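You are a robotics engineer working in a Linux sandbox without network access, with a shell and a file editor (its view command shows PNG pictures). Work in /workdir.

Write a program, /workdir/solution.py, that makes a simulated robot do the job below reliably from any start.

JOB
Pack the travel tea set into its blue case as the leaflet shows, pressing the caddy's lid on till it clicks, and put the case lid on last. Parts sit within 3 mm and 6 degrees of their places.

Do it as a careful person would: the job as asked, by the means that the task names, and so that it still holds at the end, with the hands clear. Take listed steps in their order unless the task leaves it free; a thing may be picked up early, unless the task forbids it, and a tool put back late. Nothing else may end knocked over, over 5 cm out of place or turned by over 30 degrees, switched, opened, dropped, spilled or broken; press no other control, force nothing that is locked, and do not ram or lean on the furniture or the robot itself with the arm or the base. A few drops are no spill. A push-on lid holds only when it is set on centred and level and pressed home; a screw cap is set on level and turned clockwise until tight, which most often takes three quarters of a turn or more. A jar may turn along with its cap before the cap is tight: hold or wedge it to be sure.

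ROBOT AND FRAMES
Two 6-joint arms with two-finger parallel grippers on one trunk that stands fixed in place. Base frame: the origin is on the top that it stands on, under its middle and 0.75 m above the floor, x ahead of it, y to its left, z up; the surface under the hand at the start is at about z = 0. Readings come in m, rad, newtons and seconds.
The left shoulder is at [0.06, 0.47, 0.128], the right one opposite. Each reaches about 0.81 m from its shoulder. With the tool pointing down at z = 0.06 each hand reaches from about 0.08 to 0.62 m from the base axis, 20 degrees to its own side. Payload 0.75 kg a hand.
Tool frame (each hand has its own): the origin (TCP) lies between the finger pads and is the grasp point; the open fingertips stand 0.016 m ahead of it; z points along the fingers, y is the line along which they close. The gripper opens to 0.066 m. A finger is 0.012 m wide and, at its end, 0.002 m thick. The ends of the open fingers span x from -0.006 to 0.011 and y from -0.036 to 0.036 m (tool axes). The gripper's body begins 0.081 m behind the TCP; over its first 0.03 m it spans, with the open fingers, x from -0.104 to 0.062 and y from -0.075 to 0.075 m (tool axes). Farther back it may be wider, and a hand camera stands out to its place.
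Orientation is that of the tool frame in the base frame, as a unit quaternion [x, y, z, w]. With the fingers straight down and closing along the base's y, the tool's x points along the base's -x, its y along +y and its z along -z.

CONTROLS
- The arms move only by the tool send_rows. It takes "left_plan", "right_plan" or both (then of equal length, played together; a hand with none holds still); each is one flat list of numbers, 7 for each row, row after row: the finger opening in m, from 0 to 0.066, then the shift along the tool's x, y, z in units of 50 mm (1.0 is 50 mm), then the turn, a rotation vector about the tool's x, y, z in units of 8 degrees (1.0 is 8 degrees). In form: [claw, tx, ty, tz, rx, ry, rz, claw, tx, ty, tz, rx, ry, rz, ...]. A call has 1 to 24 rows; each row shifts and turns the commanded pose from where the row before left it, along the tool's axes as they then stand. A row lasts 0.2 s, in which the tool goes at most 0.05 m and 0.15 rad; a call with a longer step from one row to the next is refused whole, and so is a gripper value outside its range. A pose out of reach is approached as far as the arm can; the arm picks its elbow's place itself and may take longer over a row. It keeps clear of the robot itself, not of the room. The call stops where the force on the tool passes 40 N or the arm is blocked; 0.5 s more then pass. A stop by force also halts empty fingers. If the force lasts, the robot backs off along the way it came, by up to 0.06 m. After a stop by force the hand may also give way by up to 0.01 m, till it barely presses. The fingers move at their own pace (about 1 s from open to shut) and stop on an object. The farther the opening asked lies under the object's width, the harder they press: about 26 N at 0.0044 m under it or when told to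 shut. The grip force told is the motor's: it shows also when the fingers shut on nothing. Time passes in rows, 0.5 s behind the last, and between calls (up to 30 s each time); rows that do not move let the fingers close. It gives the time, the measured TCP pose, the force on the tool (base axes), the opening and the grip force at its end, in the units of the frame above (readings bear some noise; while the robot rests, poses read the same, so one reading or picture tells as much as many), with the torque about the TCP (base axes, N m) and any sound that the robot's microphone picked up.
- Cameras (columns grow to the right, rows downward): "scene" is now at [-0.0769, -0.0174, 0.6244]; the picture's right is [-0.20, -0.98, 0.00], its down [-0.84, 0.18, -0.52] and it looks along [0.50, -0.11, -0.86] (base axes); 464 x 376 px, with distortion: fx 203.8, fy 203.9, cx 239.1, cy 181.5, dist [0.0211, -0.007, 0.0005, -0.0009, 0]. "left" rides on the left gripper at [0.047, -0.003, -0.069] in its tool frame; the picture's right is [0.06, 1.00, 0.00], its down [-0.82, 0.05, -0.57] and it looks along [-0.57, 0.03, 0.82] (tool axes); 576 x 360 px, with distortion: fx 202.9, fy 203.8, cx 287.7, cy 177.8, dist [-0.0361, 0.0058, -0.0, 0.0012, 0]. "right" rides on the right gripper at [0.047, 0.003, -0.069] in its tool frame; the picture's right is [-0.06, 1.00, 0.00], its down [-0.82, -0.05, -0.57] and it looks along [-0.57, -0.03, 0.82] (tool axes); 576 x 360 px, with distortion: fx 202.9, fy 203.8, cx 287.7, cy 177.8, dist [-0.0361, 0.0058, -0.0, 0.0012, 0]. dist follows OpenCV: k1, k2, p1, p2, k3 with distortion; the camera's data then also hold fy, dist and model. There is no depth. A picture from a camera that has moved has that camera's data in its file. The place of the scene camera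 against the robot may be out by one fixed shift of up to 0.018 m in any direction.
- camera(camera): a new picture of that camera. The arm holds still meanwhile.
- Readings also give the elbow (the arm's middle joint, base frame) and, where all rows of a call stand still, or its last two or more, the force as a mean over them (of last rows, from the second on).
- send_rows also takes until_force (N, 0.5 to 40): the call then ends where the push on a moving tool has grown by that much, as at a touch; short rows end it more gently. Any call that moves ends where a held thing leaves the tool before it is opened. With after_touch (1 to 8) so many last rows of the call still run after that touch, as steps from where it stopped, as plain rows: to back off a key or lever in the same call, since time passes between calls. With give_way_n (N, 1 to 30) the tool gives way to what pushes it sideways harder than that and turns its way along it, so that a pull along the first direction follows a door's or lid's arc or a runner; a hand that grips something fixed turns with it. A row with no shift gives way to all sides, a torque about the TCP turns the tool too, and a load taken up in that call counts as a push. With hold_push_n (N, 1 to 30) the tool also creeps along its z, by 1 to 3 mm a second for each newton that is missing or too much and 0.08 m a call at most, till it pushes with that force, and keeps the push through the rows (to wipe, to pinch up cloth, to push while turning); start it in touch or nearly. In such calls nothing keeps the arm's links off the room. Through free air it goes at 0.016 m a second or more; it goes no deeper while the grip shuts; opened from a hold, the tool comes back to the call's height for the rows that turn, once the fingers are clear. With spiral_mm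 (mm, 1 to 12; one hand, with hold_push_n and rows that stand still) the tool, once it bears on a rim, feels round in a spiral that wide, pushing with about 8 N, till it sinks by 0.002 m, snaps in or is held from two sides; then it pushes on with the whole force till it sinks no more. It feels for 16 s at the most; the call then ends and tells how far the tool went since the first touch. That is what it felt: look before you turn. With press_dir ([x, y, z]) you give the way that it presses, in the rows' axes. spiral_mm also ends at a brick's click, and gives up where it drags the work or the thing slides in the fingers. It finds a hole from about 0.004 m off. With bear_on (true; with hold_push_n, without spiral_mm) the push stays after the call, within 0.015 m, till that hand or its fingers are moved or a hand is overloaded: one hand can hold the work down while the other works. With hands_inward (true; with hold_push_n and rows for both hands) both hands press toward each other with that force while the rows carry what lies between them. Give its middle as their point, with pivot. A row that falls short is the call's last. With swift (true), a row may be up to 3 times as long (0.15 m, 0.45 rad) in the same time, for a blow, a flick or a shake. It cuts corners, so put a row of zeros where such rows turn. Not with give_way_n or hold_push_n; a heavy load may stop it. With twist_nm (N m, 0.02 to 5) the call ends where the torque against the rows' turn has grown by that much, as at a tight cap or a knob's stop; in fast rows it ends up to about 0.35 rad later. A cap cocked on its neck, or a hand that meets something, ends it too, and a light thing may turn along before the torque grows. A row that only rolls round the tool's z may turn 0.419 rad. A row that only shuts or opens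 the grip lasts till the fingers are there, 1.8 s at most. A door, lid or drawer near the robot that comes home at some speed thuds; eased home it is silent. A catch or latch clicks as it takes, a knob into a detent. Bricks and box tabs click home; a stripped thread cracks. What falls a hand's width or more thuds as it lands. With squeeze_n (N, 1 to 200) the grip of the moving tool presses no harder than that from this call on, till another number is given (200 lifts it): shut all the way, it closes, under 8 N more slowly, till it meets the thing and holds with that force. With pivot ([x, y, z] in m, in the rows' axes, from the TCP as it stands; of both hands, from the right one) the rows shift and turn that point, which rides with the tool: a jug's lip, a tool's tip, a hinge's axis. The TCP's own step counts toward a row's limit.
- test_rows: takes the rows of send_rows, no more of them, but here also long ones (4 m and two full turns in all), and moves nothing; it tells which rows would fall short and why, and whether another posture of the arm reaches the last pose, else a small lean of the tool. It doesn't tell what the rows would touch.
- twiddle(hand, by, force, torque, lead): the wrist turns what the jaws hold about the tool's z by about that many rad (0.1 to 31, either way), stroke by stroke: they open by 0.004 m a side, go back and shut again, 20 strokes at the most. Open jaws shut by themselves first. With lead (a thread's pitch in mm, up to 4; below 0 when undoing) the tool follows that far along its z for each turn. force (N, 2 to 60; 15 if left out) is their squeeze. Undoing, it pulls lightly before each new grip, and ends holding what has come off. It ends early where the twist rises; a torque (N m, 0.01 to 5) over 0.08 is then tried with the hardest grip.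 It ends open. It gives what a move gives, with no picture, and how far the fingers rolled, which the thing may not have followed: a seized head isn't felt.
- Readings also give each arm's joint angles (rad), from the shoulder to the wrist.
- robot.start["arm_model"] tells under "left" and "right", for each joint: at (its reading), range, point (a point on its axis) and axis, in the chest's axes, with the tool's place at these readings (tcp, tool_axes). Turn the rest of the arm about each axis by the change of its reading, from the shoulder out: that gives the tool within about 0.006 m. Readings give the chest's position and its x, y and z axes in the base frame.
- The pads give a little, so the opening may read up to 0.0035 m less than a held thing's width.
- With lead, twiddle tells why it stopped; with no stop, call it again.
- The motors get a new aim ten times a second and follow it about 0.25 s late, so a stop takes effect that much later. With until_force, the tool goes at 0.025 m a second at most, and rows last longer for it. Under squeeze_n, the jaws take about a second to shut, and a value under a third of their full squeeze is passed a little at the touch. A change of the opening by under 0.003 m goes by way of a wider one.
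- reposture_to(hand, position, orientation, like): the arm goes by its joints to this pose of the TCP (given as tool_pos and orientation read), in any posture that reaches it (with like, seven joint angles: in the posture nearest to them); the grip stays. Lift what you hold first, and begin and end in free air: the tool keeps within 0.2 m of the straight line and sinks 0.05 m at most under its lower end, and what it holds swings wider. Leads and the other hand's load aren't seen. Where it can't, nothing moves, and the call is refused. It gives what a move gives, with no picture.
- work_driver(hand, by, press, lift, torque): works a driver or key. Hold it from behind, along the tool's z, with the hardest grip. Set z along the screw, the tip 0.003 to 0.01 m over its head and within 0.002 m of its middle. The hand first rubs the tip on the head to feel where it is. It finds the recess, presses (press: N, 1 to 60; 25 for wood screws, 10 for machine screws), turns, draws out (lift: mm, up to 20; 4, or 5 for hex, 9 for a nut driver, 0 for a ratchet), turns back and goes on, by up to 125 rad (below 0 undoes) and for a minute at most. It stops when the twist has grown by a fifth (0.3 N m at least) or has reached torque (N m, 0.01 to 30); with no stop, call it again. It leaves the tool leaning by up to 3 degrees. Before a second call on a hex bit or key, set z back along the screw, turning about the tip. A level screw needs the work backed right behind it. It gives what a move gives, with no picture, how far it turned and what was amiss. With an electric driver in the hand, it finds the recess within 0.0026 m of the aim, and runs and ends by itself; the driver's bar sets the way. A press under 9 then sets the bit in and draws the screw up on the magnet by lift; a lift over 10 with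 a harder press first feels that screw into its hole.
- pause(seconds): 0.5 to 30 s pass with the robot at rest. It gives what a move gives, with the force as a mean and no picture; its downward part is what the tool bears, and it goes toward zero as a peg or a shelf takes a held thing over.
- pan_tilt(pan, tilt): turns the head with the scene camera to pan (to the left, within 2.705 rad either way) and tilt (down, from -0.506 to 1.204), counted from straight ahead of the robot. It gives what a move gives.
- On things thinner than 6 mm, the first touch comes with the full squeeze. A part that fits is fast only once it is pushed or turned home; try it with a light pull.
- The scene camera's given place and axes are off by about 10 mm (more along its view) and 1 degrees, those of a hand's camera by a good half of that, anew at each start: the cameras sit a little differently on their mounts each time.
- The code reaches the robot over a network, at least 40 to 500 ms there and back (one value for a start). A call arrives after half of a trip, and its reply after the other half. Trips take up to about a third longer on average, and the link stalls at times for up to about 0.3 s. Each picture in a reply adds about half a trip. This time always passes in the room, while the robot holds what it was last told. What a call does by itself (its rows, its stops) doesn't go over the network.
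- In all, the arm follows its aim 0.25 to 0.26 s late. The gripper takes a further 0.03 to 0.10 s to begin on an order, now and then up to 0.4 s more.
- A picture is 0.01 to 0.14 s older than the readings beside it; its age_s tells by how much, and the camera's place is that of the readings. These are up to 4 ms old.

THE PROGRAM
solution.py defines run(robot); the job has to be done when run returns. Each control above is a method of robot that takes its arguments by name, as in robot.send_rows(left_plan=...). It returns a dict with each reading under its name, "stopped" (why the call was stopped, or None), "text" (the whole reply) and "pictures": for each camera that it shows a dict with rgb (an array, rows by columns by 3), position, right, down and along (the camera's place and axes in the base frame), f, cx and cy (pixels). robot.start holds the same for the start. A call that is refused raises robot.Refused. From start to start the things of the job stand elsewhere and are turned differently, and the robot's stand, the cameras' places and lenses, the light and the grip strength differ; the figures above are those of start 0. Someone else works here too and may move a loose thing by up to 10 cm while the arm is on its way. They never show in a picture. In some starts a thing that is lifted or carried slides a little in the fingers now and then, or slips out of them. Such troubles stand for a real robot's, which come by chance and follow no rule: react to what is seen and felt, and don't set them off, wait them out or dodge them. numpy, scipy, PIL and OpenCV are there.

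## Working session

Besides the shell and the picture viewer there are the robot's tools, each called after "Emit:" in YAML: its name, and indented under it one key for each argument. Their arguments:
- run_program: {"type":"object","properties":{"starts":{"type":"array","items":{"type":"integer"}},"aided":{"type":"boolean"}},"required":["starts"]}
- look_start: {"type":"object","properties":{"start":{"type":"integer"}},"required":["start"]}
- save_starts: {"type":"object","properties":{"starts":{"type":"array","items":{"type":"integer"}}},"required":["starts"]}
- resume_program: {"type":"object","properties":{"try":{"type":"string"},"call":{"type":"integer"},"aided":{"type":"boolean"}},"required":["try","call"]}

Start 0 reads:
t: 0.0
left_tool_pos: [0.3133, 0.1631, 0.2248]
left_orientation: [0.003, 1.0, 0.008, -0.006]
left_force: [0.4, 0.2, 0.6]
left_wrist_torque: [0.03, 0.03, 0.0]
left_grip_width: 0.0659
left_grip_force: 0.0
left_joint angles: [0.88, 0.145, 0.0, 1.398, 0.0, 1.62, 0.874]
left_elbow: [0.1257, 0.3907, 0.4146]
right_tool_pos: [0.3373, -0.0998, 0.2234]
right_orientation: [-0.004, 1.0, -0.01, -0.007]
right_force: [-0.7, 0.0, -0.3]
right_wrist_torque: [0.0, 0.02, 0.02]
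right_grip_width: 0.0659
right_grip_force: 0.2
right_joint angles: [0.927, 0.394, 0.0, 1.04, 0.002, 1.731, 0.918]
right_elbow: [0.1609, -0.3336, 0.382]
chest position: [-0.0001, 0.0001, 0.1281]
chest axes: [[1.0, 0.0, 0.0], [0.0, 1.0, 0.0], [0.0, 0.0, 1.0]]
head pan, tilt: [-0.206, 1.03]
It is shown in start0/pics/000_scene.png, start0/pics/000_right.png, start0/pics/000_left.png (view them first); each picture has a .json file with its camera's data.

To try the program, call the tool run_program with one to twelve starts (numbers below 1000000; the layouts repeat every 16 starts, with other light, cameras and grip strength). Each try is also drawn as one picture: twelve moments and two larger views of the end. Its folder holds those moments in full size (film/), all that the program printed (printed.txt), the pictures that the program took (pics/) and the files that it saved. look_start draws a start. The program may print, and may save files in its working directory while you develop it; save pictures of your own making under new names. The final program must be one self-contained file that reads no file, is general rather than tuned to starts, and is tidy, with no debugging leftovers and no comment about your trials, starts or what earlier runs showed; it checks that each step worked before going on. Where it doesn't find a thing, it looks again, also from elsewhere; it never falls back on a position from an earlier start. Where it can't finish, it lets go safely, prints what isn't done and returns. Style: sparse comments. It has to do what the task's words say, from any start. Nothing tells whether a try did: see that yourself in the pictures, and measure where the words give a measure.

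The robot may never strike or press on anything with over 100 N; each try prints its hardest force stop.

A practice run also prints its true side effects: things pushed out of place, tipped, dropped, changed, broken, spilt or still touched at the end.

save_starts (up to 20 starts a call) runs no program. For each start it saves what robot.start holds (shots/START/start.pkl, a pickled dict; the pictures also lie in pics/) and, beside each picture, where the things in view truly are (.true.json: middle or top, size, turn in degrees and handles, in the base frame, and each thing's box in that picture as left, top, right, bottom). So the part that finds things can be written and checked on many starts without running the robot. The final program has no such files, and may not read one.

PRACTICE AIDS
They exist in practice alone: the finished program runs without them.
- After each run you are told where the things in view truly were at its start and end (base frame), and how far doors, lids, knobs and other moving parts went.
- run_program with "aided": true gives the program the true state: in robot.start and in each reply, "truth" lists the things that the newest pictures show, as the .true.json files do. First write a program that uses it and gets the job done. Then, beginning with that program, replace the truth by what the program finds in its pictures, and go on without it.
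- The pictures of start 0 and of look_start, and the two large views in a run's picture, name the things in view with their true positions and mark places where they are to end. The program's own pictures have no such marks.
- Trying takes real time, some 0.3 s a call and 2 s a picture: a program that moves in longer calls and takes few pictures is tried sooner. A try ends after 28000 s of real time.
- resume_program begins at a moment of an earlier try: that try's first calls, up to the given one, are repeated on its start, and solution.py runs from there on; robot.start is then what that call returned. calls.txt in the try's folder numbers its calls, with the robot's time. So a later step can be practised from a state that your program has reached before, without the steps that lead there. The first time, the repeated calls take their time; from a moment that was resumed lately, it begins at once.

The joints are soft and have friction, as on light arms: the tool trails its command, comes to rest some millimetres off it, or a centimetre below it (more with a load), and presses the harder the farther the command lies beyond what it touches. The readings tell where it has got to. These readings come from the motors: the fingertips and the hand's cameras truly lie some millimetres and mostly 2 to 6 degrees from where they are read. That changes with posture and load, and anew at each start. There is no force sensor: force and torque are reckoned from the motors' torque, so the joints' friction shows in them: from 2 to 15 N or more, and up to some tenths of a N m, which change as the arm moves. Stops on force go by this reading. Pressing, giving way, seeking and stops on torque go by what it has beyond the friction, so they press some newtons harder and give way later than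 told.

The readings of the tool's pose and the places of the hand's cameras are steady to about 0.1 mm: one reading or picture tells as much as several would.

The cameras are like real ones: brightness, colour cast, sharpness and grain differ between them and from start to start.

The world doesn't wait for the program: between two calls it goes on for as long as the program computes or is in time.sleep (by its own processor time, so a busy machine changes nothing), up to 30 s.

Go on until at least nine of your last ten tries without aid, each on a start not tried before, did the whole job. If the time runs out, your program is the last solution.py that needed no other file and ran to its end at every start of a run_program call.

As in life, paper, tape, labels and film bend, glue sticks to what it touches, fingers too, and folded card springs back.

```bash
cd /workdir; ls -laR . | head -50; cat start0/pics/*.json; nproc; free -g
```

```text
.:
total 16
drwxr-xr-x  4 agent agent 4096 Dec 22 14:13 .
drwxr-xr-x 22 root  root  4096 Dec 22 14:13 ..
drwxr-xr-x  2 agent agent 4096 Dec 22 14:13 pics
drwxr-xr-x  3 agent agent 4096 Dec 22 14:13 start0

./pics:
total 8
drwxr-xr-x 2 agent agent 4096 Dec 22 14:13 .
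drwxr-xr-x 4 agent agent 4096 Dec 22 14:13 ..

./start0:
total 12
drwxr-xr-x 3 agent agent 4096 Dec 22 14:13 .
drwxr-xr-x 4 agent agent 4096 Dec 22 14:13 ..
drwxr-xr-x 2 agent agent 4096 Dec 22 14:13 pics

./start0/pics:
total 840
drwxr-xr-x 2 agent agent   4096 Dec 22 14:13 .
drwxr-xr-x 3 agent agent   4096 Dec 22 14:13 ..
-rw-r--r-- 1 agent agent    270 Jan  1  1970 000_left.json
-rw-r--r-- 1 agent agent 302689 Jan  1  1970 000_left.png
-rw-r--r-- 1 agent agent    274 Jan  1  1970 000_right.json
-rw-r--r-- 1 agent agent 273781 Jan  1  1970 000_right.png
-rw-r--r-- 1 agent agent    279 Jan  1  1970 000_scene.json
-rw-r--r-- 1 agent agent 258104 Jan  1  1970 000_scene.png
{"position": [0.267, 0.1595, 0.2936], "right": [-0.055, 0.9983, 0.018], "down": [0.8247, 0.0352, 0.5645], "along": [0.563, 0.0459, -0.8252], "f": 202.9, "cx": 287.7, "cy": 177.8, "fy": 203.8, "dist": [-0.0361, 0.0058, -0.0, 0.0012, 0], "model": "radial", "age_s": 0.052}{"position": [0.2911, -0.0961, 0.2918], "right": [0.051, 0.9985, -0.018], "down": [0.8258, -0.0321, 0.5631], "along": [0.5616, -0.0437, -0.8262], "f": 202.9, "cx": 287.7, "cy": 177.8, "fy": 203.8, "dist": [-0.0361, 0.0058, -0.0, 0.0012, 0], "model": "radial", "age_s": 0.04}{"position": [-0.0769, -0.0174, 0.6244], "right": [-0.2049, -0.9788, 0.0], "down": [-0.8387, 0.1756, -0.5156], "along": [0.5046, -0.1057, -0.8568], "f": 203.8, "cx": 239.1, "cy": 181.5, "fy": 203.9, "dist": [0.0211, -0.007, 0.0005, -0.0009, 0], "model": "radial", "age_s": 0.023}2
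               total        used        free      shared  buff/cache   available
Mem:               3           0           3           0           0           3
Swap:              0           0           0
```

View /workdir/start0/pics/000_scene.png

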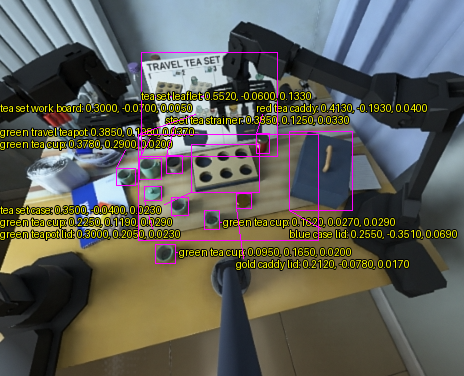

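View /workdir/start0/pics/000_right.png

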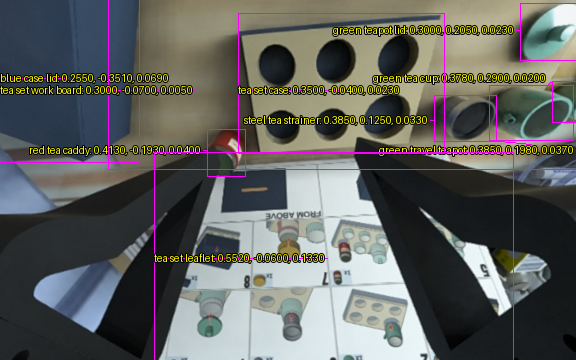

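View /workdir/start0/pics/000_left.png

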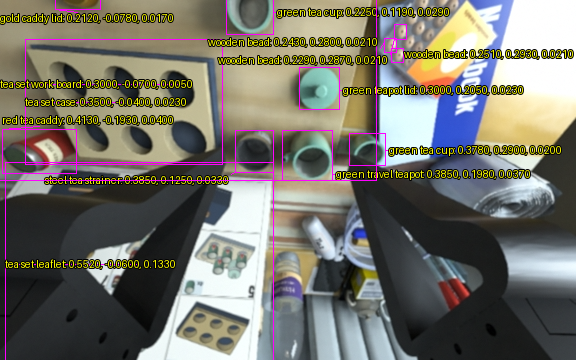

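Emit:
save_starts:
  starts: [0,1,2,3,4,5,6,7,8,9,10,11,12,13,14,15]

```text
shots/0: start.pkl, pics/000_scene.true.json, pics/000_right.true.json, pics/000_left.true.json
shots/1: start.pkl, pics/000_scene.true.json, pics/000_right.true.json, pics/000_left.true.json
shots/2: start.pkl, pics/000_scene.true.json, pics/000_right.true.json, pics/000_left.true.json
shots/3: start.pkl, pics/000_scene.true.json, pics/000_right.true.json, pics/000_left.true.json
shots/4: start.pkl, pics/000_scene.true.json, pics/000_right.true.json, pics/000_left.true.json
shots/5: start.pkl, pics/000_scene.true.json, pics/000_right.true.json, pics/000_left.true.json
shots/6: start.pkl, pics/000_scene.true.json, pics/000_right.true.json, pics/000_left.true.json
shots/7: start.pkl, pics/000_scene.true.json, pics/000_right.true.json, pics/000_left.true.json
shots/8: start.pkl, pics/000_scene.true.json, pics/000_right.true.json, pics/000_left.true.json
shots/9: start.pkl, pics/000_scene.true.json, pics/000_right.true.json, pics/000_left.true.json
shots/10: start.pkl, pics/000_scene.true.json, pics/000_right.true.json, pics/000_left.true.json
shots/11: start.pkl, pics/000_scene.true.json, pics/000_right.true.json, pics/000_left.true.json
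shots/12: start.pkl, pics/000_scene.true.json, pics/000_right.true.json, pics/000_left.true.json
shots/13: start.pkl, pics/000_scene.true.json, pics/000_right.true.json, pics/000_left.true.json
shots/14: start.pkl, pics/000_scene.true.json, pics/000_right.true.json, pics/000_left.true.json
shots/15: start.pkl, pics/000_scene.true.json, pics/000_right.true.json, pics/000_left.true.json
```

```bash
cd /workdir; ls shots shots/0 shots/0/pics; cat shots/0/pics/*.true.json; python3 -c "
import pickle
d=pickle.load(open('shots/0/start.pkl','rb'))
for k,v in d.items():
    if k!='pictures': print(k,':',v)
print({k:{a:(b.shape if hasattr(b,'shape') else b) for a,b in v.items()} for k,v in d['pictures'].items()})
"; python3 -c "import cv2,scipy,numpy,sys;print(cv2.__version__,scipy.__version__,numpy.__version__,sys.version)"; pip list 2>/dev/null
```

```text
shots:
0
1
10
11
12
13
14
15
2
3
4
5
6
7
8
9

shots/0:
pics
start.pkl

shots/0/pics:
000_left.json
000_left.png
000_left.true.json
000_right.json
000_right.png
000_right.true.json
000_scene.json
000_scene.png
000_scene.true.json
{"time_s": 0.0, "things": [{"name": "green tea cup", "centre": [0.225, 0.119, 0.029], "size": [0.045, 0.045, 0.04], "yaw": -165.0, "tilt": 0, "foot_top_z": [0.009, 0.049], "box": [226, -12, 273, 34]}, {"name": "green tea cup", "centre": [0.095, 0.165, 0.02], "size": [0.045, 0.045, 0.04], "yaw": 20.0, "tilt": 0, "foot_top_z": [0.0, 0.04]}, {"name": "green tea cup", "centre": [0.162, 0.027, 0.029], "size": [0.045, 0.045, 0.04], "yaw": 161.0, "tilt": 0, "foot_top_z": [0.009, 0.049]}, {"name": "green tea cup", "centre": [0.378, 0.29, 0.02], "size": [0.045, 0.045, 0.04], "yaw": 39.0, "tilt": 0, "foot_top_z": [0.0, 0.04], "box": [349, 133, 385, 165]}, {"name": "green travel teapot", "centre": [0.385, 0.198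, 0.037], "size": [0.07, 0.057, 0.056], "yaw": -90.0, "tilt": 0, "foot_top_z": [0.009, 0.065], "box": [282, 130, 332, 180]}, {"name": "steel tea strainer", "centre": [0.385, 0.125, 0.033], "size": [0.051, 0.051, 0.047], "yaw": -90.0, "tilt": 0, "foot_top_z": [0.009, 0.056], "box": [235, 130, 273, 172]}, {"name": "green teapot lid", "centre": [0.3, 0.205, 0.023], "size": [0.052, 0.052, 0.027], "yaw": -90.0, "tilt": 0, "foot_top_z": [0.009, 0.036], "box": [299, 67, 339, 109]}, {"name": "red tea caddy", "centre": [0.413, -0.193, 0.04], "size": [0.045, 0.045, 0.062], "yaw": 172.0, "tilt": 0, "foot_top_z": [0.009, 0.071], "box": [2, 129, 76, 173]}, {"name": "blue case lid", "centre": [0.255, -0.351, 0.069], "size": [0.216, 0.148, 0.119], "yaw": 149.0, "tilt": 0, "foot_top_z": [0.009, 0.128], "handles": [[0.255, -0.351, 0.12]]}, {"name": "gold caddy lid", "centre": [0.212, -0.078, 0.017], "size": [0.046, 0.046, 0.015], "yaw": -132.0, "tilt": 0, "foot_top_z": [0.009, 0.024], "box": [55, -8, 100, 9]}, {"name": "tea set case", "centre": [0.35, -0.04, 0.023], "size": [0.216, 0.148, 0.028], "yaw": -90.0, "tilt": 0, "foot_top_z": [0.009, 0.037], "box": [25, 39, 222, 164]}, {"name": "tea set work board", "centre": [0.3, -0.07, 0.005], "size": [0.64, 0.29, 0.009], "yaw": -90.0, "tilt": 0, "foot_top_z": [0.0, 0.009], "box": [-6, -11, 376, 180]}, {"name": "wooden bead", "centre": [0.243, 0.28, 0.021], "size": [0.014, 0.014, 0.01], "yaw": 10.0, "tilt": 0, "foot_top_z": [0.016, 0.026], "box": [384, 38, 396, 52]}, {"name": "wooden bead", "centre": [0.251, 0.293, 0.021], "size": [0.014, 0.014, 0.01], "yaw": 135.0, "tilt": 0, "foot_top_z": [0.016, 0.026], "box": [391, 48, 403, 62]}, {"name": "wooden bead", "centre": [0.229, 0.287, 0.021], "size": [0.014, 0.014, 0.01], "yaw": -14.0, "tilt": 0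, "foot_top_z": [0.016, 0.026], "box": [394, 24, 406, 39]}, {"name": "tea set leaflet", "centre": [0.552, -0.06, 0.133], "size": [0.42, 0.193, 0.265], "yaw": -90.0, "tilt": 0, "foot_top_z": [0.0, 0.265], "box": [5, 162, 273, 367]}]}{"time_s": 0.0, "things": [{"name": "green tea cup", "centre": [0.225, 0.119, 0.029], "size": [0.045, 0.045, 0.04], "yaw": -165.0, "tilt": 0, "foot_top_z": [0.009, 0.049]}, {"name": "green tea cup", "centre": [0.095, 0.165, 0.02], "size": [0.045, 0.045, 0.04], "yaw": 20.0, "tilt": 0, "foot_top_z": [0.0, 0.04]}, {"name": "green tea cup", "centre": [0.162, 0.027, 0.029], "size": [0.045, 0.045, 0.04], "yaw": 161.0, "tilt": 0, "foot_top_z": [0.009, 0.049]}, {"name": "green tea cup", "centre": [0.378, 0.29, 0.02], "size": [0.045, 0.045, 0.04], "yaw": 39.0, "tilt": 0, "foot_top_z": [0.0, 0.04], "box": [552, 81, 585, 122]}, {"name": "green travel teapot", "centre": [0.385, 0.198, 0.037], "size": [0.07, 0.057, 0.056], "yaw": -90.0, "tilt": 0, "foot_top_z": [0.009, 0.065], "box": [489, 85, 573, 140]}, {"name": "steel tea strainer", "centre": [0.385, 0.125, 0.033], "size": [0.051, 0.051, 0.047], "yaw": -90.0, "tilt": 0, "foot_top_z": [0.009, 0.056], "box": [434, 95, 496, 141]}, {"name": "green teapot lid", "centre": [0.3, 0.205, 0.023], "size": [0.052, 0.052, 0.027], "yaw": -90.0, "tilt": 0, "foot_top_z": [0.009, 0.036], "box": [520, 3, 580, 60]}, {"name": "red tea caddy", "centre": [0.413, -0.193, 0.04], "size": [0.045, 0.045, 0.062], "yaw": 172.0, "tilt": 0, "foot_top_z": [0.009, 0.071], "box": [207, 129, 245, 176]}, {"name": "blue case lid", "centre": [0.255, -0.351, 0.069], "size": [0.216, 0.148, 0.119], "yaw": 149.0, "tilt": 0, "foot_top_z": [0.009, 0.128], "handles": [[0.255, -0.351, 0.12]], "box": [-6, -9, 139, 162]}, {"name": "gold caddy lid", "centre":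 [0.212, -0.078, 0.017], "size": [0.046, 0.046, 0.015], "yaw": -132.0, "tilt": 0, "foot_top_z": [0.009, 0.024]}, {"name": "tea set case", "centre": [0.35, -0.04, 0.023], "size": [0.216, 0.148, 0.028], "yaw": -90.0, "tilt": 0, "foot_top_z": [0.009, 0.037], "box": [238, 13, 444, 153]}, {"name": "tea set work board", "centre": [0.3, -0.07, 0.005], "size": [0.64, 0.29, 0.009], "yaw": -90.0, "tilt": 0, "foot_top_z": [0.0, 0.009], "box": [108, -8, 585, 169]}, {"name": "wooden bead", "centre": [0.243, 0.28, 0.021], "size": [0.014, 0.014, 0.01], "yaw": 10.0, "tilt": 0, "foot_top_z": [0.016, 0.026]}, {"name": "wooden bead", "centre": [0.251, 0.293, 0.021], "size": [0.014, 0.014, 0.01], "yaw": 135.0, "tilt": 0, "foot_top_z": [0.016, 0.026]}, {"name": "wooden bead", "centre": [0.229, 0.287, 0.021], "size": [0.014, 0.014, 0.01], "yaw": -14.0, "tilt": 0, "foot_top_z": [0.016, 0.026]}, {"name": "tea set leaflet", "centre": [0.552, -0.06, 0.133], "size": [0.42, 0.193, 0.265], "yaw": -90.0, "tilt": 0, "foot_top_z": [0.0, 0.265], "box": [154, 152, 513, 365]}]}{"time_s": 0.0, "things": [{"name": "green tea cup", "centre": [0.225, 0.119, 0.029], "size": [0.045, 0.045, 0.04], "yaw": -165.0, "tilt": 0, "foot_top_z": [0.009, 0.049], "box": [171, 197, 188, 215]}, {"name": "green tea cup", "centre": [0.095, 0.165, 0.02], "size": [0.045, 0.045, 0.04], "yaw": 20.0, "tilt": 0, "foot_top_z": [0.0, 0.04], "box": [155, 244, 175, 263]}, {"name": "green tea cup", "centre": [0.162, 0.027, 0.029], "size": [0.045, 0.045, 0.04], "yaw": 161.0, "tilt": 0, "foot_top_z": [0.009, 0.049], "box": [204, 210, 219, 229]}, {"name": "green tea cup", "centre": [0.378, 0.29, 0.02], "size": [0.045, 0.045, 0.04], "yaw": 39.0, "tilt": 0, "foot_top_z": [0.0, 0.04], "box": [116, 168, 135, 185]}, {"name": "green travel teapot",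 "centre": [0.385, 0.198, 0.037], "size": [0.07, 0.057, 0.056], "yaw": -90.0, "tilt": 0, "foot_top_z": [0.009, 0.065], "box": [139, 158, 161, 179]}, {"name": "steel tea strainer", "centre": [0.385, 0.125, 0.033], "size": [0.051, 0.051, 0.047], "yaw": -90.0, "tilt": 0, "foot_top_z": [0.009, 0.056], "box": [166, 155, 182, 173]}, {"name": "green teapot lid", "centre": [0.3, 0.205, 0.023], "size": [0.052, 0.052, 0.027], "yaw": -90.0, "tilt": 0, "foot_top_z": [0.009, 0.036], "box": [144, 186, 161, 200]}, {"name": "red tea caddy", "centre": [0.413, -0.193, 0.04], "size": [0.045, 0.045, 0.062], "yaw": 172.0, "tilt": 0, "foot_top_z": [0.009, 0.071], "box": [256, 133, 269, 153]}, {"name": "blue case lid", "centre": [0.255, -0.351, 0.069], "size": [0.216, 0.148, 0.119], "yaw": 149.0, "tilt": 0, "foot_top_z": [0.009, 0.128], "handles": [[0.255, -0.351, 0.12]], "box": [289, 131, 352, 210]}, {"name": "gold caddy lid", "centre": [0.212, -0.078, 0.017], "size": [0.046, 0.046, 0.015], "yaw": -132.0, "tilt": 0, "foot_top_z": [0.009, 0.024], "box": [236, 193, 251, 208]}, {"name": "tea set case", "centre": [0.35, -0.04, 0.023], "size": [0.216, 0.148, 0.028], "yaw": -90.0, "tilt": 0, "foot_top_z": [0.009, 0.037], "box": [191, 144, 259, 192]}, {"name": "tea set work board", "centre": [0.3, -0.07, 0.005], "size": [0.64, 0.29, 0.009], "yaw": -90.0, "tilt": 0, "foot_top_z": [0.0, 0.009], "box": [138, 134, 318, 240]}, {"name": "wooden bead", "centre": [0.243, 0.28, 0.021], "size": [0.014, 0.014, 0.01], "yaw": 10.0, "tilt": 0, "foot_top_z": [0.016, 0.026]}, {"name": "wooden bead", "centre": [0.251, 0.293, 0.021], "size": [0.014, 0.014, 0.01], "yaw": 135.0, "tilt": 0, "foot_top_z": [0.016, 0.026]}, {"name": "wooden bead", "centre": [0.229, 0.287, 0.021], "size": [0.014, 0.014, 0.01], "yaw": -14.0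, "tilt": 0, "foot_top_z": [0.016, 0.026]}, {"name": "tea set leaflet", "centre": [0.552, -0.06, 0.133], "size": [0.42, 0.193, 0.265], "yaw": -90.0, "tilt": 0, "foot_top_z": [0.0, 0.265], "box": [141, 52, 277, 156]}]}stopped : None
text : t: 0.0
left_tool_pos: [0.3133, 0.1631, 0.2248]
left_orientation: [0.003, 1.0, 0.008, -0.006]
left_force: [0.4, 0.2, 0.6]
left_wrist_torque: [0.03, 0.03, 0.0]
left_grip_width: 0.0659
left_grip_force: 0.0
left_joint angles: [0.88, 0.145, 0.0, 1.398, 0.0, 1.62, 0.874]
left_elbow: [0.1257, 0.3907, 0.4146]
right_tool_pos: [0.3373, -0.0998, 0.2234]
right_orientation: [-0.004, 1.0, -0.01, -0.007]
right_force: [-0.7, 0.0, -0.3]
right_wrist_torque: [0.0, 0.02, 0.02]
right_grip_width: 0.0659
right_grip_force: 0.2
right_joint angles: [0.927, 0.394, 0.0, 1.04, 0.002, 1.731, 0.918]
right_elbow: [0.1609, -0.3336, 0.382]
chest position: [-0.0001, 0.0001, 0.1281]
chest axes: [[1.0, 0.0, 0.0], [0.0, 1.0, 0.0], [0.0, 0.0, 1.0]]
head pan, tilt: [-0.206, 1.03]
t : 0.0
left_tool_pos : [0.3133, 0.1631, 0.2248]
left_orientation : [0.003, 1.0, 0.008, -0.006]
left_force : [0.4, 0.2, 0.6]
left_wrist_torque : [0.03, 0.03, 0.0]
left_grip_width : 0.0659
left_grip_force : 0.0
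left_joint angles : [0.88, 0.145, 0.0, 1.398, 0.0, 1.62, 0.874]
left_elbow : [0.1257, 0.3907, 0.4146]
right_tool_pos : [0.3373, -0.0998, 0.2234]
right_orientation : [-0.004, 1.0, -0.01, -0.007]
right_force : [-0.7, 0.0, -0.3]
right_wrist_torque : [0.0, 0.02, 0.02]
right_grip_width : 0.0659
right_grip_force : 0.2
right_joint angles : [0.927, 0.394, 0.0, 1.04, 0.002, 1.731, 0.918]
right_elbow : [0.1609, -0.3336, 0.382]
chest position : [-0.0001, 0.0001, 0.1281]
chest axes : [[1.0, 0.0, 0.0], [0.0, 1.0, 0.0], [0.0, 0.0, 1.0]]
head pan, tilt : [-0.206, 1.03]
arm_model : {'left': {'at': [0.88034, 0.14469, 0.0, 1.39871, 0.00052, 1.61932, 0.87493], 'range': [[-3.05433, 3.05433], [-1.81514, 1.22173], [0.0, 0.0], [0.03491, 3.10669], [-3.05433, 3.05433], [-1.8326, 2.19911], [-3.05433, 3.05433]], 'point': [[0.06, 0.47, -0.048], [0.06, 0.47, 0.0], [0.06, 0.47, 0.0], [0.1251, 0.3912, 0.2883], [0.2524, 0.2371, 0.2938], [0.3161, 0.16, 0.2965], [0.3146, 0.1617, 0.1918]], 'axis': [[0.0, 0.0, -1.0], [0.7709, 0.6369, 0.0], [0.0, 0.0, 0.0], [0.7709, 0.6369, 0.0], [-0.6367, 0.7706, -0.0274], [0.7709, 0.6369, -0.0005], [0.0138, -0.016, 0.9998]], 'slides': [False, False, False, False, False, False, False], 'tcp': [0.3134, 0.1632, 0.0968], 'tool_axes': [[-0.9999, 0.0046, 0.0131], [0.0048, 0.9999, 0.0159], [-0.013, 0.016, -0.9998]]}, 'right': {'at': [0.92764, 0.39357, 0.0, 1.04091, 0.00105, 1.73119, 0.91822], 'range': [[-3.05433, 3.05433], [-1.81514, 1.22173], [0.0, 0.0], [0.03491, 3.10669], [-3.05433, 3.05433], [-1.8326, 2.19911], [-3.05433, 3.05433]], 'point': [[0.06, -0.47, -0.048], [0.06, -0.47, 0.0], [0.06, -0.47, 0.0], [0.162, -0.3339, 0.2543], [0.2808, -0.1754, 0.2814], [0.3402, -0.0961, 0.295], [0.3386, -0.098, 0.1903]], 'axis': [[0.0, 0.0, 1.0], [-0.8002, 0.5997, 0.0], [0.0, 0.0, 0.0],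 [-0.8002, 0.5997, 0.0], [0.5942, 0.7928, 0.1359], [-0.8003, 0.5996, 0.001], [-0.0152, -0.0186, -0.9997]], 'slides': [False, False, False, False, False, False, False], 'tcp': [0.3373, -0.0998, 0.0954], 'tool_axes': [[-0.9999, -0.0086, 0.0145], [-0.0089, 0.9998, -0.0185], [-0.0144, -0.0186, -0.9997]]}}
{'scene': {'position': (3,), 'right': (3,), 'down': (3,), 'along': (3,), 'f': 203.8, 'cx': 239.1, 'cy': 181.5, 'fy': 203.9, 'dist': (5,), 'model': 'radial', 'age_s': 0.023, 'rgb': (376, 464, 3)}, 'right': {'position': (3,), 'right': (3,), 'down': (3,), 'along': (3,), 'f': 202.9, 'cx': 287.7, 'cy': 177.8, 'fy': 203.8, 'dist': (5,), 'model': 'radial', 'age_s': 0.04, 'rgb': (360, 576, 3)}, 'left': {'position': (3,), 'right': (3,), 'down': (3,), 'along': (3,), 'f': 202.9, 'cx': 287.7, 'cy': 177.8, 'fy': 203.8, 'dist': (5,), 'model': 'radial', 'age_s': 0.052, 'rgb': (360, 576, 3)}}
4.12.0 1.16.1 2.3.5 3.13.15 (main, Aug  5 2026, 12:25:43) [GCC 15.3.0]
```

```bash
cd /workdir; mkdir -p tools v; cat > tools/mont.py <<'E'
import sys,cv2,numpy as np
# usage: mont.py out cols scale files...
out=sys.argv[1]; cols=int(sys.argv[2]); sc=float(sys.argv[3]); fs=sys.argv[4:]
ims=[cv2.imread(f) for f in fs]
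ims=[cv2.resize(i,None,fx=sc,fy=sc,interpolation=cv2.INTER_CUBIC if sc>1 else cv2.INTER_AREA) for i in ims]
h=max(i.shape[0] for i in ims); w=max(i.shape[1] for i in ims)
rows=(len(ims)+cols-1)//cols
M=np.zeros((rows*h,cols*w,3),np.uint8)
for k,i in enumerate(ims):
    r,c=divmod(k,cols); M[r*h:r*h+i.shape[0],c*w:c*w+i.shape[1]]=i
    cv2.putText(M,fs[k][-28:],(c*w+2,r*h+12),0,0.4,(0,255,255),1)
cv2.imwrite(out,M)
E
python3 tools/mont.py v/a.png 3 1.3 shots/{0,1,2,3,4,5}/pics/000_scene.png
python3 tools/mont.py v/b.png 3 1.3 shots/{6,7,8,9,10,11}/pics/000_scene.png
python3 - <<'E'
import json
for s in range(16):
    d=json.load(open(f'shots/{s}/pics/000_scene.true.json'))
    print('---',s)
    for t in d['things']:
        print('  ',t['name'],t['centre'],t['size'],t['yaw'],t['tilt'] or '',t['foot_top_z'][0]) if s<3 else None
    if s>=3: print('; '.join(f"{t['name'].split()[-2][:3]}{t['name'].split()[-1]} {int(t['centre'][0]*1000)},{int(t['centre'][1]*1000)},{int(t['foot_top_z'][0]*1000)} y{int(t['yaw'])}" for t in d['things'] if len(t['name'].split())>1))
E
```

```text
--- 0
   green tea cup [0.225, 0.119, 0.029] [0.045, 0.045, 0.04] -165.0  0.009
   green tea cup [0.095, 0.165, 0.02] [0.045, 0.045, 0.04] 20.0  0.0
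   green tea cup [0.162, 0.027, 0.029] [0.045, 0.045, 0.04] 161.0  0.009
   green tea cup [0.378, 0.29, 0.02] [0.045, 0.045, 0.04] 39.0  0.0
   green travel teapot [0.385, 0.198, 0.037] [0.07, 0.057, 0.056] -90.0  0.009
   steel tea strainer [0.385, 0.125, 0.033] [0.051, 0.051, 0.047] -90.0  0.009
   green teapot lid [0.3, 0.205, 0.023] [0.052, 0.052, 0.027] -90.0  0.009
   red tea caddy [0.413, -0.193, 0.04] [0.045, 0.045, 0.062] 172.0  0.009
   blue case lid [0.255, -0.351, 0.069] [0.216, 0.148, 0.119] 149.0  0.009
   gold caddy lid [0.212, -0.078, 0.017] [0.046, 0.046, 0.015] -132.0  0.009
   tea set case [0.35, -0.04, 0.023] [0.216, 0.148, 0.028] -90.0  0.009
   tea set work board [0.3, -0.07, 0.005] [0.64, 0.29, 0.009] -90.0  0.0
   wooden bead [0.243, 0.28, 0.021] [0.014, 0.014, 0.01] 10.0  0.016
   wooden bead [0.251, 0.293, 0.021] [0.014, 0.014, 0.01] 135.0  0.016
   wooden bead [0.229, 0.287, 0.021] [0.014, 0.014, 0.01] -14.0  0.016
   tea set leaflet [0.552, -0.06, 0.133] [0.42, 0.193, 0.265] -90.0  0.0
--- 1
   green tea cup [0.189, 0.195, 0.029] [0.045, 0.045, 0.04] 176.0  0.009
   green tea cup [0.374, 0.282, 0.02] [0.045, 0.045, 0.04] -14.0  0.0
   green tea cup [0.139, 0.119, 0.025] [0.045, 0.045, 0.04] -170.0 18 -0.002
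   green tea cup [0.166, 0.028, 0.029] [0.045, 0.045, 0.04] -165.0  0.009
   green travel teapot [0.385, 0.198, 0.037] [0.07, 0.057, 0.056] -90.0  0.009
   steel tea strainer [0.385, 0.125, 0.033] [0.051, 0.051, 0.047] -90.0  0.009
   green teapot lid [0.306, 0.119, 0.023] [0.052, 0.052, 0.027] 10.0  0.009
   red tea caddy [0.224, -0.143, 0.04] [0.045, 0.045, 0.062] 120.0  0.009
   blue case lid [0.285, -0.322, 0.069] [0.216, 0.148, 0.119] 67.0  0.009
   gold caddy lid [0.129, -0.105, 0.008] [0.046, 0.046, 0.015] -40.0  0.0
   tea set case [0.35, -0.04, 0.023] [0.216, 0.148, 0.028] -90.0  0.009
   tea set work board [0.3, -0.07, 0.005] [0.64, 0.29, 0.009] -90.0  0.0
   wooden bead [0.243, 0.28, 0.021] [0.014, 0.014, 0.01] 10.0  0.016
   wooden bead [0.251, 0.293, 0.021] [0.014, 0.014, 0.01] 135.0  0.016
   wooden bead [0.229, 0.287, 0.021] [0.014, 0.014, 0.01] -14.0  0.016
   tea set leaflet [0.552, -0.06, 0.133] [0.42, 0.193, 0.265] -90.0  0.0
--- 2
   green tea cup [0.164, 0.033, 0.029] [0.045, 0.045, 0.04] 93.0  0.009
   green tea cup [0.145, -0.218, 0.026] [0.045, 0.045, 0.04] -97.0 26 -0.003
   green tea cup [0.165, -0.127, 0.029] [0.045, 0.045, 0.04] -168.0  0.009
   green tea cup [0.3, 0.125, 0.029] [0.045, 0.045, 0.04] -90.0  0.009
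   green travel teapot [0.385, 0.216, 0.037] [0.07, 0.057, 0.056] -176.0  0.009
   steel tea strainer [0.385, 0.125, 0.033] [0.051, 0.051, 0.047] -90.0  0.009
   green teapot lid [0.216, 0.175, 0.023] [0.052, 0.052, 0.027] 135.0  0.009
   red tea caddy [0.227, 0.062, 0.04] [0.045, 0.045, 0.062] 105.0  0.009
   blue case lid [0.3, -0.28, 0.069] [0.216, 0.148, 0.119] 0.0  0.009
   gold caddy lid [0.105, 0.153, 0.008] [0.046, 0.046, 0.015] 119.0  0.0
   tea set case [0.35, -0.04, 0.023] [0.216, 0.148, 0.028] -90.0  0.009
   tea set work board [0.3, -0.07, 0.005] [0.64, 0.29, 0.009] -90.0  0.0
   wooden bead [0.243, 0.28, 0.021] [0.014, 0.014, 0.01] 10.0  0.016
   wooden bead [0.251, 0.293, 0.021] [0.014, 0.014, 0.01] 135.0  0.016
   wooden bead [0.229, 0.287, 0.021] [0.014, 0.014, 0.01] -14.0  0.016
   wooden bead [0.257, 0.307, 0.021] [0.014, 0.014, 0.01] -100.0  0.016
--- 3
teacup 259,193,9 y104; teacup 204,101,9 y-104; teacup 140,-31,-3 y-14; teacup 345,335,0 y-63; trateapot 422,208,9 y-14; teastrainer 385,125,9 y-90; tealid 137,213,-4 y-52; teacaddy 312,125,9 y-2; caslid 212,-301,9 y-16; cadlid 220,31,9 y-70; setcase 350,-40,9 y-90; worboard 300,-70,0 y-90; setleaflet 552,-60,0 y-90; woobead 238,324,16 y16; woobead 245,338,16 y141; woobead 223,330,16 y-7
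--- 4
teacup 315,119,9 y88; teacup 215,125,9 y-90; teacup 223,24,9 y83; teacup 278,182,9 y-16; trateapot 398,239,9 y2; teastrainer 378,157,9 y176; tealid 138,155,-3 y-72; teacaddy 202,-108,9 y-74; caslid 256,-358,9 y121; cadlid 83,-92,0 y-88; setcase 350,-40,9 y-90; worboard 300,-70,0 y-90; setleaflet 552,-60,0 y-90; woobead 243,280,16 y10; woobead 251,293,16 y135; woobead 229,287,16 y-14
--- 5Traceback (most recent call last):
  File "<stdin>", line 7, in <module>
  File "<stdin>", line 7, in <genexpr>
KeyError: 'foot_top_z'
```

View /workdir/v/a.png

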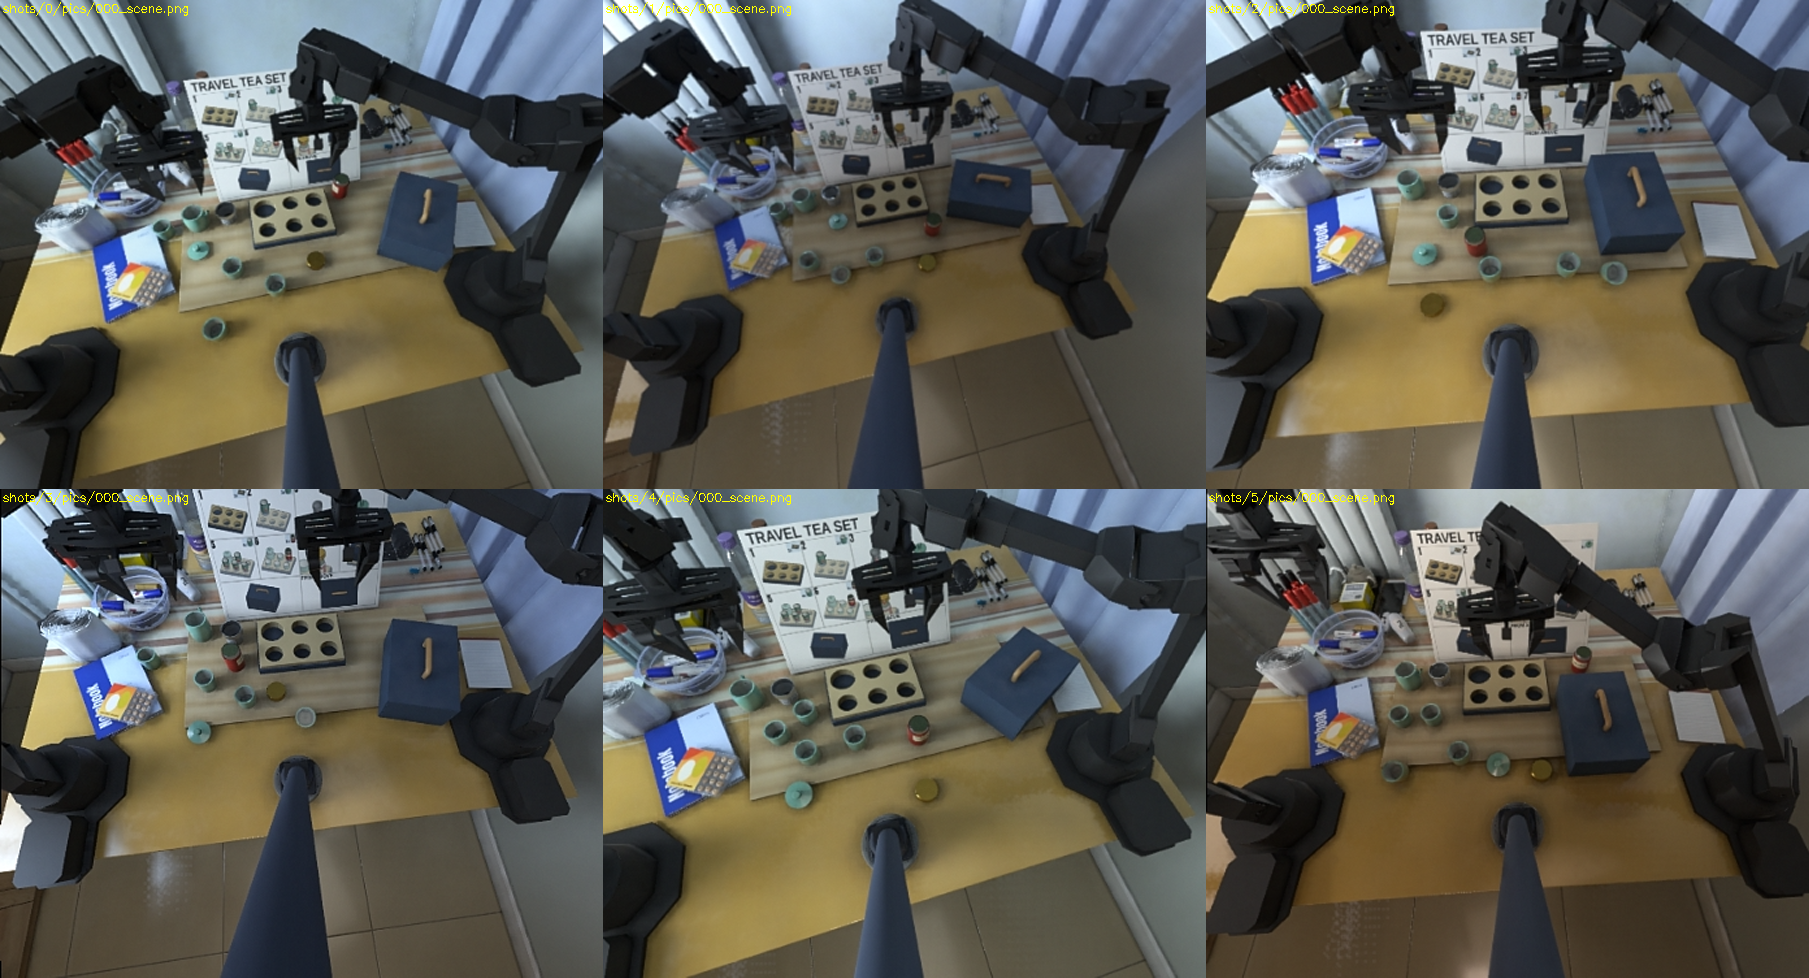

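```bash
cd /workdir; python3 - <<'E'
import json
ab={'green tea cup':'cup','green travel teapot':'pot','steel tea strainer':'str','green teapot lid':'plid','red tea caddy':'cad','blue case lid':'LID','gold caddy lid':'gold','tea set case':'case','tea set work board':'brd','tea set leaflet':'leaf'}
oth=set()
for s in range(16):
    d=json.load(open(f'shots/{s}/pics/000_scene.true.json'))
    L=[]
    for t in d['things']:
        if t['name'] in ab:
            if ab[t['name']] in('case','brd','leaf'):
                if (t['centre'][:2],t['yaw']) in [([0.35,-0.04],-90),([0.3,-0.07],-90),([0.552,-0.06],-90)]: continue
            L.append(f"{ab[t['name']]} {int(t['centre'][0]*1000)},{int(t['centre'][1]*1000)},{int(t.get('foot_top_z',[-.099])[0]*1000)} y{int(t.get('yaw',999))}"+(f" T{t['tilt']}" if t.get('tilt') else ''))
        else: oth.add(t['name'])
    print(s,'; '.join(L))
print(oth)
import pickle
for s in range(16):
    d=pickle.load(open(f'shots/{s}/start.pkl','rb'))
    p=d['pictures']
    print(s,d['left_tool_pos'],d['right_tool_pos'],d['head pan, tilt'],p['scene']['position'],p['scene']['f'],p['scene']['rgb'].shape,p['left']['f'],p['left']['rgb'].shape,d['chest position'], d['arm_model']['left']['point'][0])
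E
```

```text
0 cup 225,119,9 y-165; cup 95,165,0 y20; cup 162,27,9 y161; cup 378,290,0 y39; pot 385,198,9 y-90; str 385,125,9 y-90; plid 300,205,9 y-90; cad 413,-193,9 y172; LID 255,-351,9 y149; gold 212,-78,9 y-132
1 cup 189,195,9 y176; cup 374,282,0 y-14; cup 139,119,-2 y-170 T18; cup 166,28,9 y-165; pot 385,198,9 y-90; str 385,125,9 y-90; plid 306,119,9 y10; cad 224,-143,9 y120; LID 285,-322,9 y67; gold 129,-105,0 y-40
2 cup 164,33,9 y93; cup 145,-218,-3 y-97 T26; cup 165,-127,9 y-168; cup 300,125,9 y-90; pot 385,216,9 y-176; str 385,125,9 y-90; plid 216,175,9 y135; cad 227,62,9 y105; LID 300,-280,9 y0; gold 105,153,0 y119
3 cup 259,193,9 y104; cup 204,101,9 y-104; cup 140,-31,-3 y-14 T19; cup 345,335,0 y-63; pot 422,208,9 y-14; str 385,125,9 y-90; plid 137,213,-4 y-52 T15; cad 312,125,9 y-2; LID 212,-301,9 y-16; gold 220,31,9 y-70
4 cup 315,119,9 y88; cup 215,125,9 y-90; cup 223,24,9 y83; cup 278,182,9 y-16; pot 398,239,9 y2; str 378,157,9 y176; plid 138,155,-3 y-72 T15; cad 202,-108,9 y-74; LID 256,-358,9 y121; gold 83,-92,0 y-88
5 cup 269,261,9 y-95; cup 268,188,9 y159; cup 166,119,9 y-135; cup 136,255,-3 y44 T15; pot 385,248,9 y-90; str 385,175,9 y-90; plid 141,35,-5 y-123 T17; cad 407,-191,9 y-128; LID 214,-191,9 y0; gold 125,-60,0 y-166; case 350,10,9 y-90; brd 300,-20,0 y-90; leaf 552,-10,0 y-90
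6 cup 223,-3,9 y151; cup 170,75,9 y130; cup 65,-79,0 y175; cup 267,76,9 y-20; pot 385,148,9 y-90; str 307,163,9 y-142; plid 56,146,0 y70; cad 132,-53,-2 y-159 T14; LID 314,-414,9 y60; gold 235,-186,9 y2; case 350,-90,9 y-90; brd 300,-120,0 y-90
7 cup 284,200,9 y-142; cup 134,-175,-3 y118 T15; cup 214,101,9 y13; cup 110,225,0 y144; pot 400,211,9 y57; str 375,114,9 y-99; plid 142,-3,-4 y-160 T18; cad 233,-91,9 y-61; LID 312,-311,9 y-36; gold 132,142,0 y91
8 cup 346,329,0 y-34; cup 144,55,-3 y-12 T26; cup 215,95,9 y-90; cup 140,-45,-4 y-117 T19; pot 385,248,9 y-90; str 385,175,9 y-90; plid 281,184,9 y-154; cad 103,197,-9 y-98 T90; LID 298,-269,9 y112; gold 223,13,9 y115; case 350,10,9 y-90; brd 300,-20,0 y-90
9 cup 143,214,-5 y-51 T22; cup 101,-113,0 y9; cup 217,-70,9 y-111; cup 266,128,9 y-98; pot 385,198,9 y-90; str 385,125,9 y-90; plid 300,205,9 y-90; cad 128,100,0 y-103; LID 317,-302,9 y-79; gold 141,-38,-2 y29 T15
10 cup 157,164,9 y-66; cup 201,85,9 y-23; cup 89,-131,0 y-22; cup 290,101,9 y31; pot 377,207,-2 y-84 T17; str 385,75,9 y-90; plid 220,-10,9 y134; cad 128,79,0 y-71; LID 291,-420,9 y-173; gold 118,-31,0 y-143; case 350,-90,9 y-90; brd 300,-120,0 y-90; leaf 552,-110,0 y-90
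11 cup 125,-15,0 y39; cup 127,239,0 y108; cup 200,-13,9 y-100; cup 364,334,0 y-45; pot 251,223,9 y159; str 401,191,9 y-68; plid 141,92,-3 y103 T17; cad 346,-144,9 y127; LID 311,-312,9 y-30; gold 142,-109,-2 y64 T15; case 350,10,9 y-90; brd 300,-20,0 y-90; leaf 552,-10,0 y-90
12 cup 230,195,9 y35; cup 141,49,-4 y-42 T20; cup 137,133,-3 y58 T16; cup 359,111,9 y169; pot 456,208,-2 y162 T14; str 86,-95,0 y9; plid 350,258,-4 y168 T22; cad 358,-205,9 y-13; LID 316,-357,9 y163; gold 234,-103,9 y-2
13 cup 215,205,9 y-90; cup 167,126,9 y-5; cup 109,-85,0 y-165; cup 99,81,0 y77; pot 385,198,9 y-90; str 189,23,9 y9; plid 104,204,0 y143; cad 219,-121,9 y176; LID 295,-372,9 y43; gold 262,127,9 y-120
14 cup 285,198,9 y56; cup 215,125,9 y-90; cup 228,-48,9 y-132; cup 134,33,-3 y123 T15; pot 380,222,9 y-102; str 387,113,9 y81; plid 126,124,0 y85; cad 93,-127,0 y-74; LID 270,-304,9 y147; gold 215,-120,9 y-90
15 cup 126,33,0 y29; cup 176,138,9 y-37; cup 215,45,9 y-90; cup 298,106,9 y-93; pot 412,215,9 y-110; str 385,125,9 y-90; plid 300,205,9 y-90; cad 215,-40,9 y-90; LID 256,-301,9 y0; gold 158,-120,9 y-44
{'marker cap', 'wooden bead', 'upper notebook cover', 'blue jumbo whiteboard marker', 'case lid'}
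0 [0.3133, 0.1631, 0.2248] [0.3373, -0.0998, 0.2234] [-0.206, 1.03] [-0.0769 -0.0174  0.6244] 203.8 (376, 464, 3) 202.9 (360, 576, 3) [-0.0001, 0.0001, 0.1281] [0.06, 0.47, -0.048]
1 [0.3053, 0.1785, 0.2574] [0.3361, -0.1052, 0.2464] [-0.194, 1.101] [-0.0835 -0.0151  0.6185] 181.7 (376, 464, 3) 202.9 (360, 576, 3) [0.0002, -0.0001, 0.128] [0.06, 0.47, -0.048]
2 [0.3242, 0.1391, 0.224] [0.3337, -0.1119, 0.2587] [-0.075, 1.077] [-0.0799 -0.006   0.6204] 229.9 (376, 464, 3) 202.9 (360, 576, 3) [-0.0, 0.0003, 0.128] [0.06, 0.47, -0.048]
3 [0.292, 0.1999, 0.2643] [0.3314, -0.1189, 0.2237] [-0.12, 1.201] [-0.0926 -0.0081  0.6114] 211.9 (376, 464, 3) 202.9 (360, 576, 3) [-0.0001, 0.0001, 0.1278] [0.06, 0.47, -0.048]
4 [0.3028, 0.1829, 0.2672] [0.3308, -0.12, 0.2237] [-0.272, 1.079] [-0.0827 -0.0216  0.6203] 231.6 (376, 464, 3) 202.9 (360, 576, 3) [0.0, -0.0, 0.128] [0.06, 0.47, -0.048]
5 [0.3441, 0.3324, 0.2976] [0.2872, -0.0026, 0.2224] [-0.058, 1.07] [-0.079  -0.0046  0.6211] 216.6 (376, 464, 3) 202.9 (360, 576, 3) [0.0002, 0.0001, 0.1279] [0.06, 0.47, -0.048]
6 [0.3443, 0.077, 0.2233] [0.3046, -0.1782, 0.2504] [-0.468, 1.127] [-0.0928 -0.0339  0.6164] 201.1 (376, 464, 3) 202.9 (360, 576, 3) [0.0001, 0.0001, 0.128] [0.06, 0.47, -0.048]
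7 [0.3074, 0.1753, 0.2698] [0.3424, -0.0793, 0.223] [-0.253, 1.136] [-0.0879 -0.0186  0.6159] 222.9 (376, 464, 3) 202.9 (360, 576, 3) [0.0001, 0.0001, 0.128] [0.06, 0.47, -0.048]
8 [0.3511, 0.3638, 0.2873] [0.2869, -0.0073, 0.2227] [-0.002, 1.14] [-8.580e-02 -1.000e-04  6.157e-01] 185.5 (376, 464, 3) 202.9 (360, 576, 3) [0.0, -0.0001, 0.128] [0.06, 0.47, -0.048]
9 [0.3206, 0.1477, 0.2244] [0.3268, -0.1306, 0.2239] [-0.209, 1.075] [-0.0813 -0.0167  0.6205] 235.6 (376, 464, 3) 202.9 (360, 576, 3) [-0.0, 0.0001, 0.1282] [0.06, 0.47, -0.048]
10 [0.2801, 0.0718, 0.27] [0.366, -0.2006, 0.2247] [-0.367, 1.115] [-0.0885 -0.0274  0.6175] 197.3 (376, 464, 3) 202.9 (360, 576, 3) [0.0, -0.0002, 0.128] [0.06, 0.47, -0.048]
11 [0.3265, 0.1361, 0.2547] [0.2717, -0.0961, 0.2716] [-0.131, 1.045] [-0.0774 -0.0108  0.623 ] 237.9 (376, 464, 3) 202.9 (360, 576, 3) [0.0, -0.0, 0.1281] [0.06, 0.47, -0.048]
12 [0.3531, 0.2228, 0.2252] [0.3464, -0.0549, 0.2225] [-0.209, 0.946] [-0.0697 -0.0192  0.6319] 191.1 (376, 464, 3) 202.9 (360, 576, 3) [0.0002, 0.0001, 0.128] [0.06, 0.47, -0.048]
13 [0.3616, 0.2082, 0.2244] [0.3424, -0.0802, 0.223] [-0.316, 1.101] [-0.0859 -0.0242  0.6185] 243.4 (376, 464, 3) 202.9 (360, 576, 3) [-0.0001, 0.0, 0.1281] [0.06, 0.47, -0.048]
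14 [0.2997, 0.1886, 0.2817] [0.342, -0.0808, 0.2235] [-0.236, 1.045] [-0.0789 -0.0195  0.6231] 238.8 (376, 464, 3) 202.9 (360, 576, 3) [-0.0002, -0.0, 0.1281] [0.06, 0.47, -0.048]
15 [0.3143, 0.162, 0.2678] [0.3258, -0.1363, 0.2583] [-0.25, 1.047] [-0.0794 -0.0206  0.6229] 233.6 (376, 464, 3) 202.9 (360, 576, 3) [-0.0, -0.0, 0.1282] [0.06, 0.47, -0.048]
```

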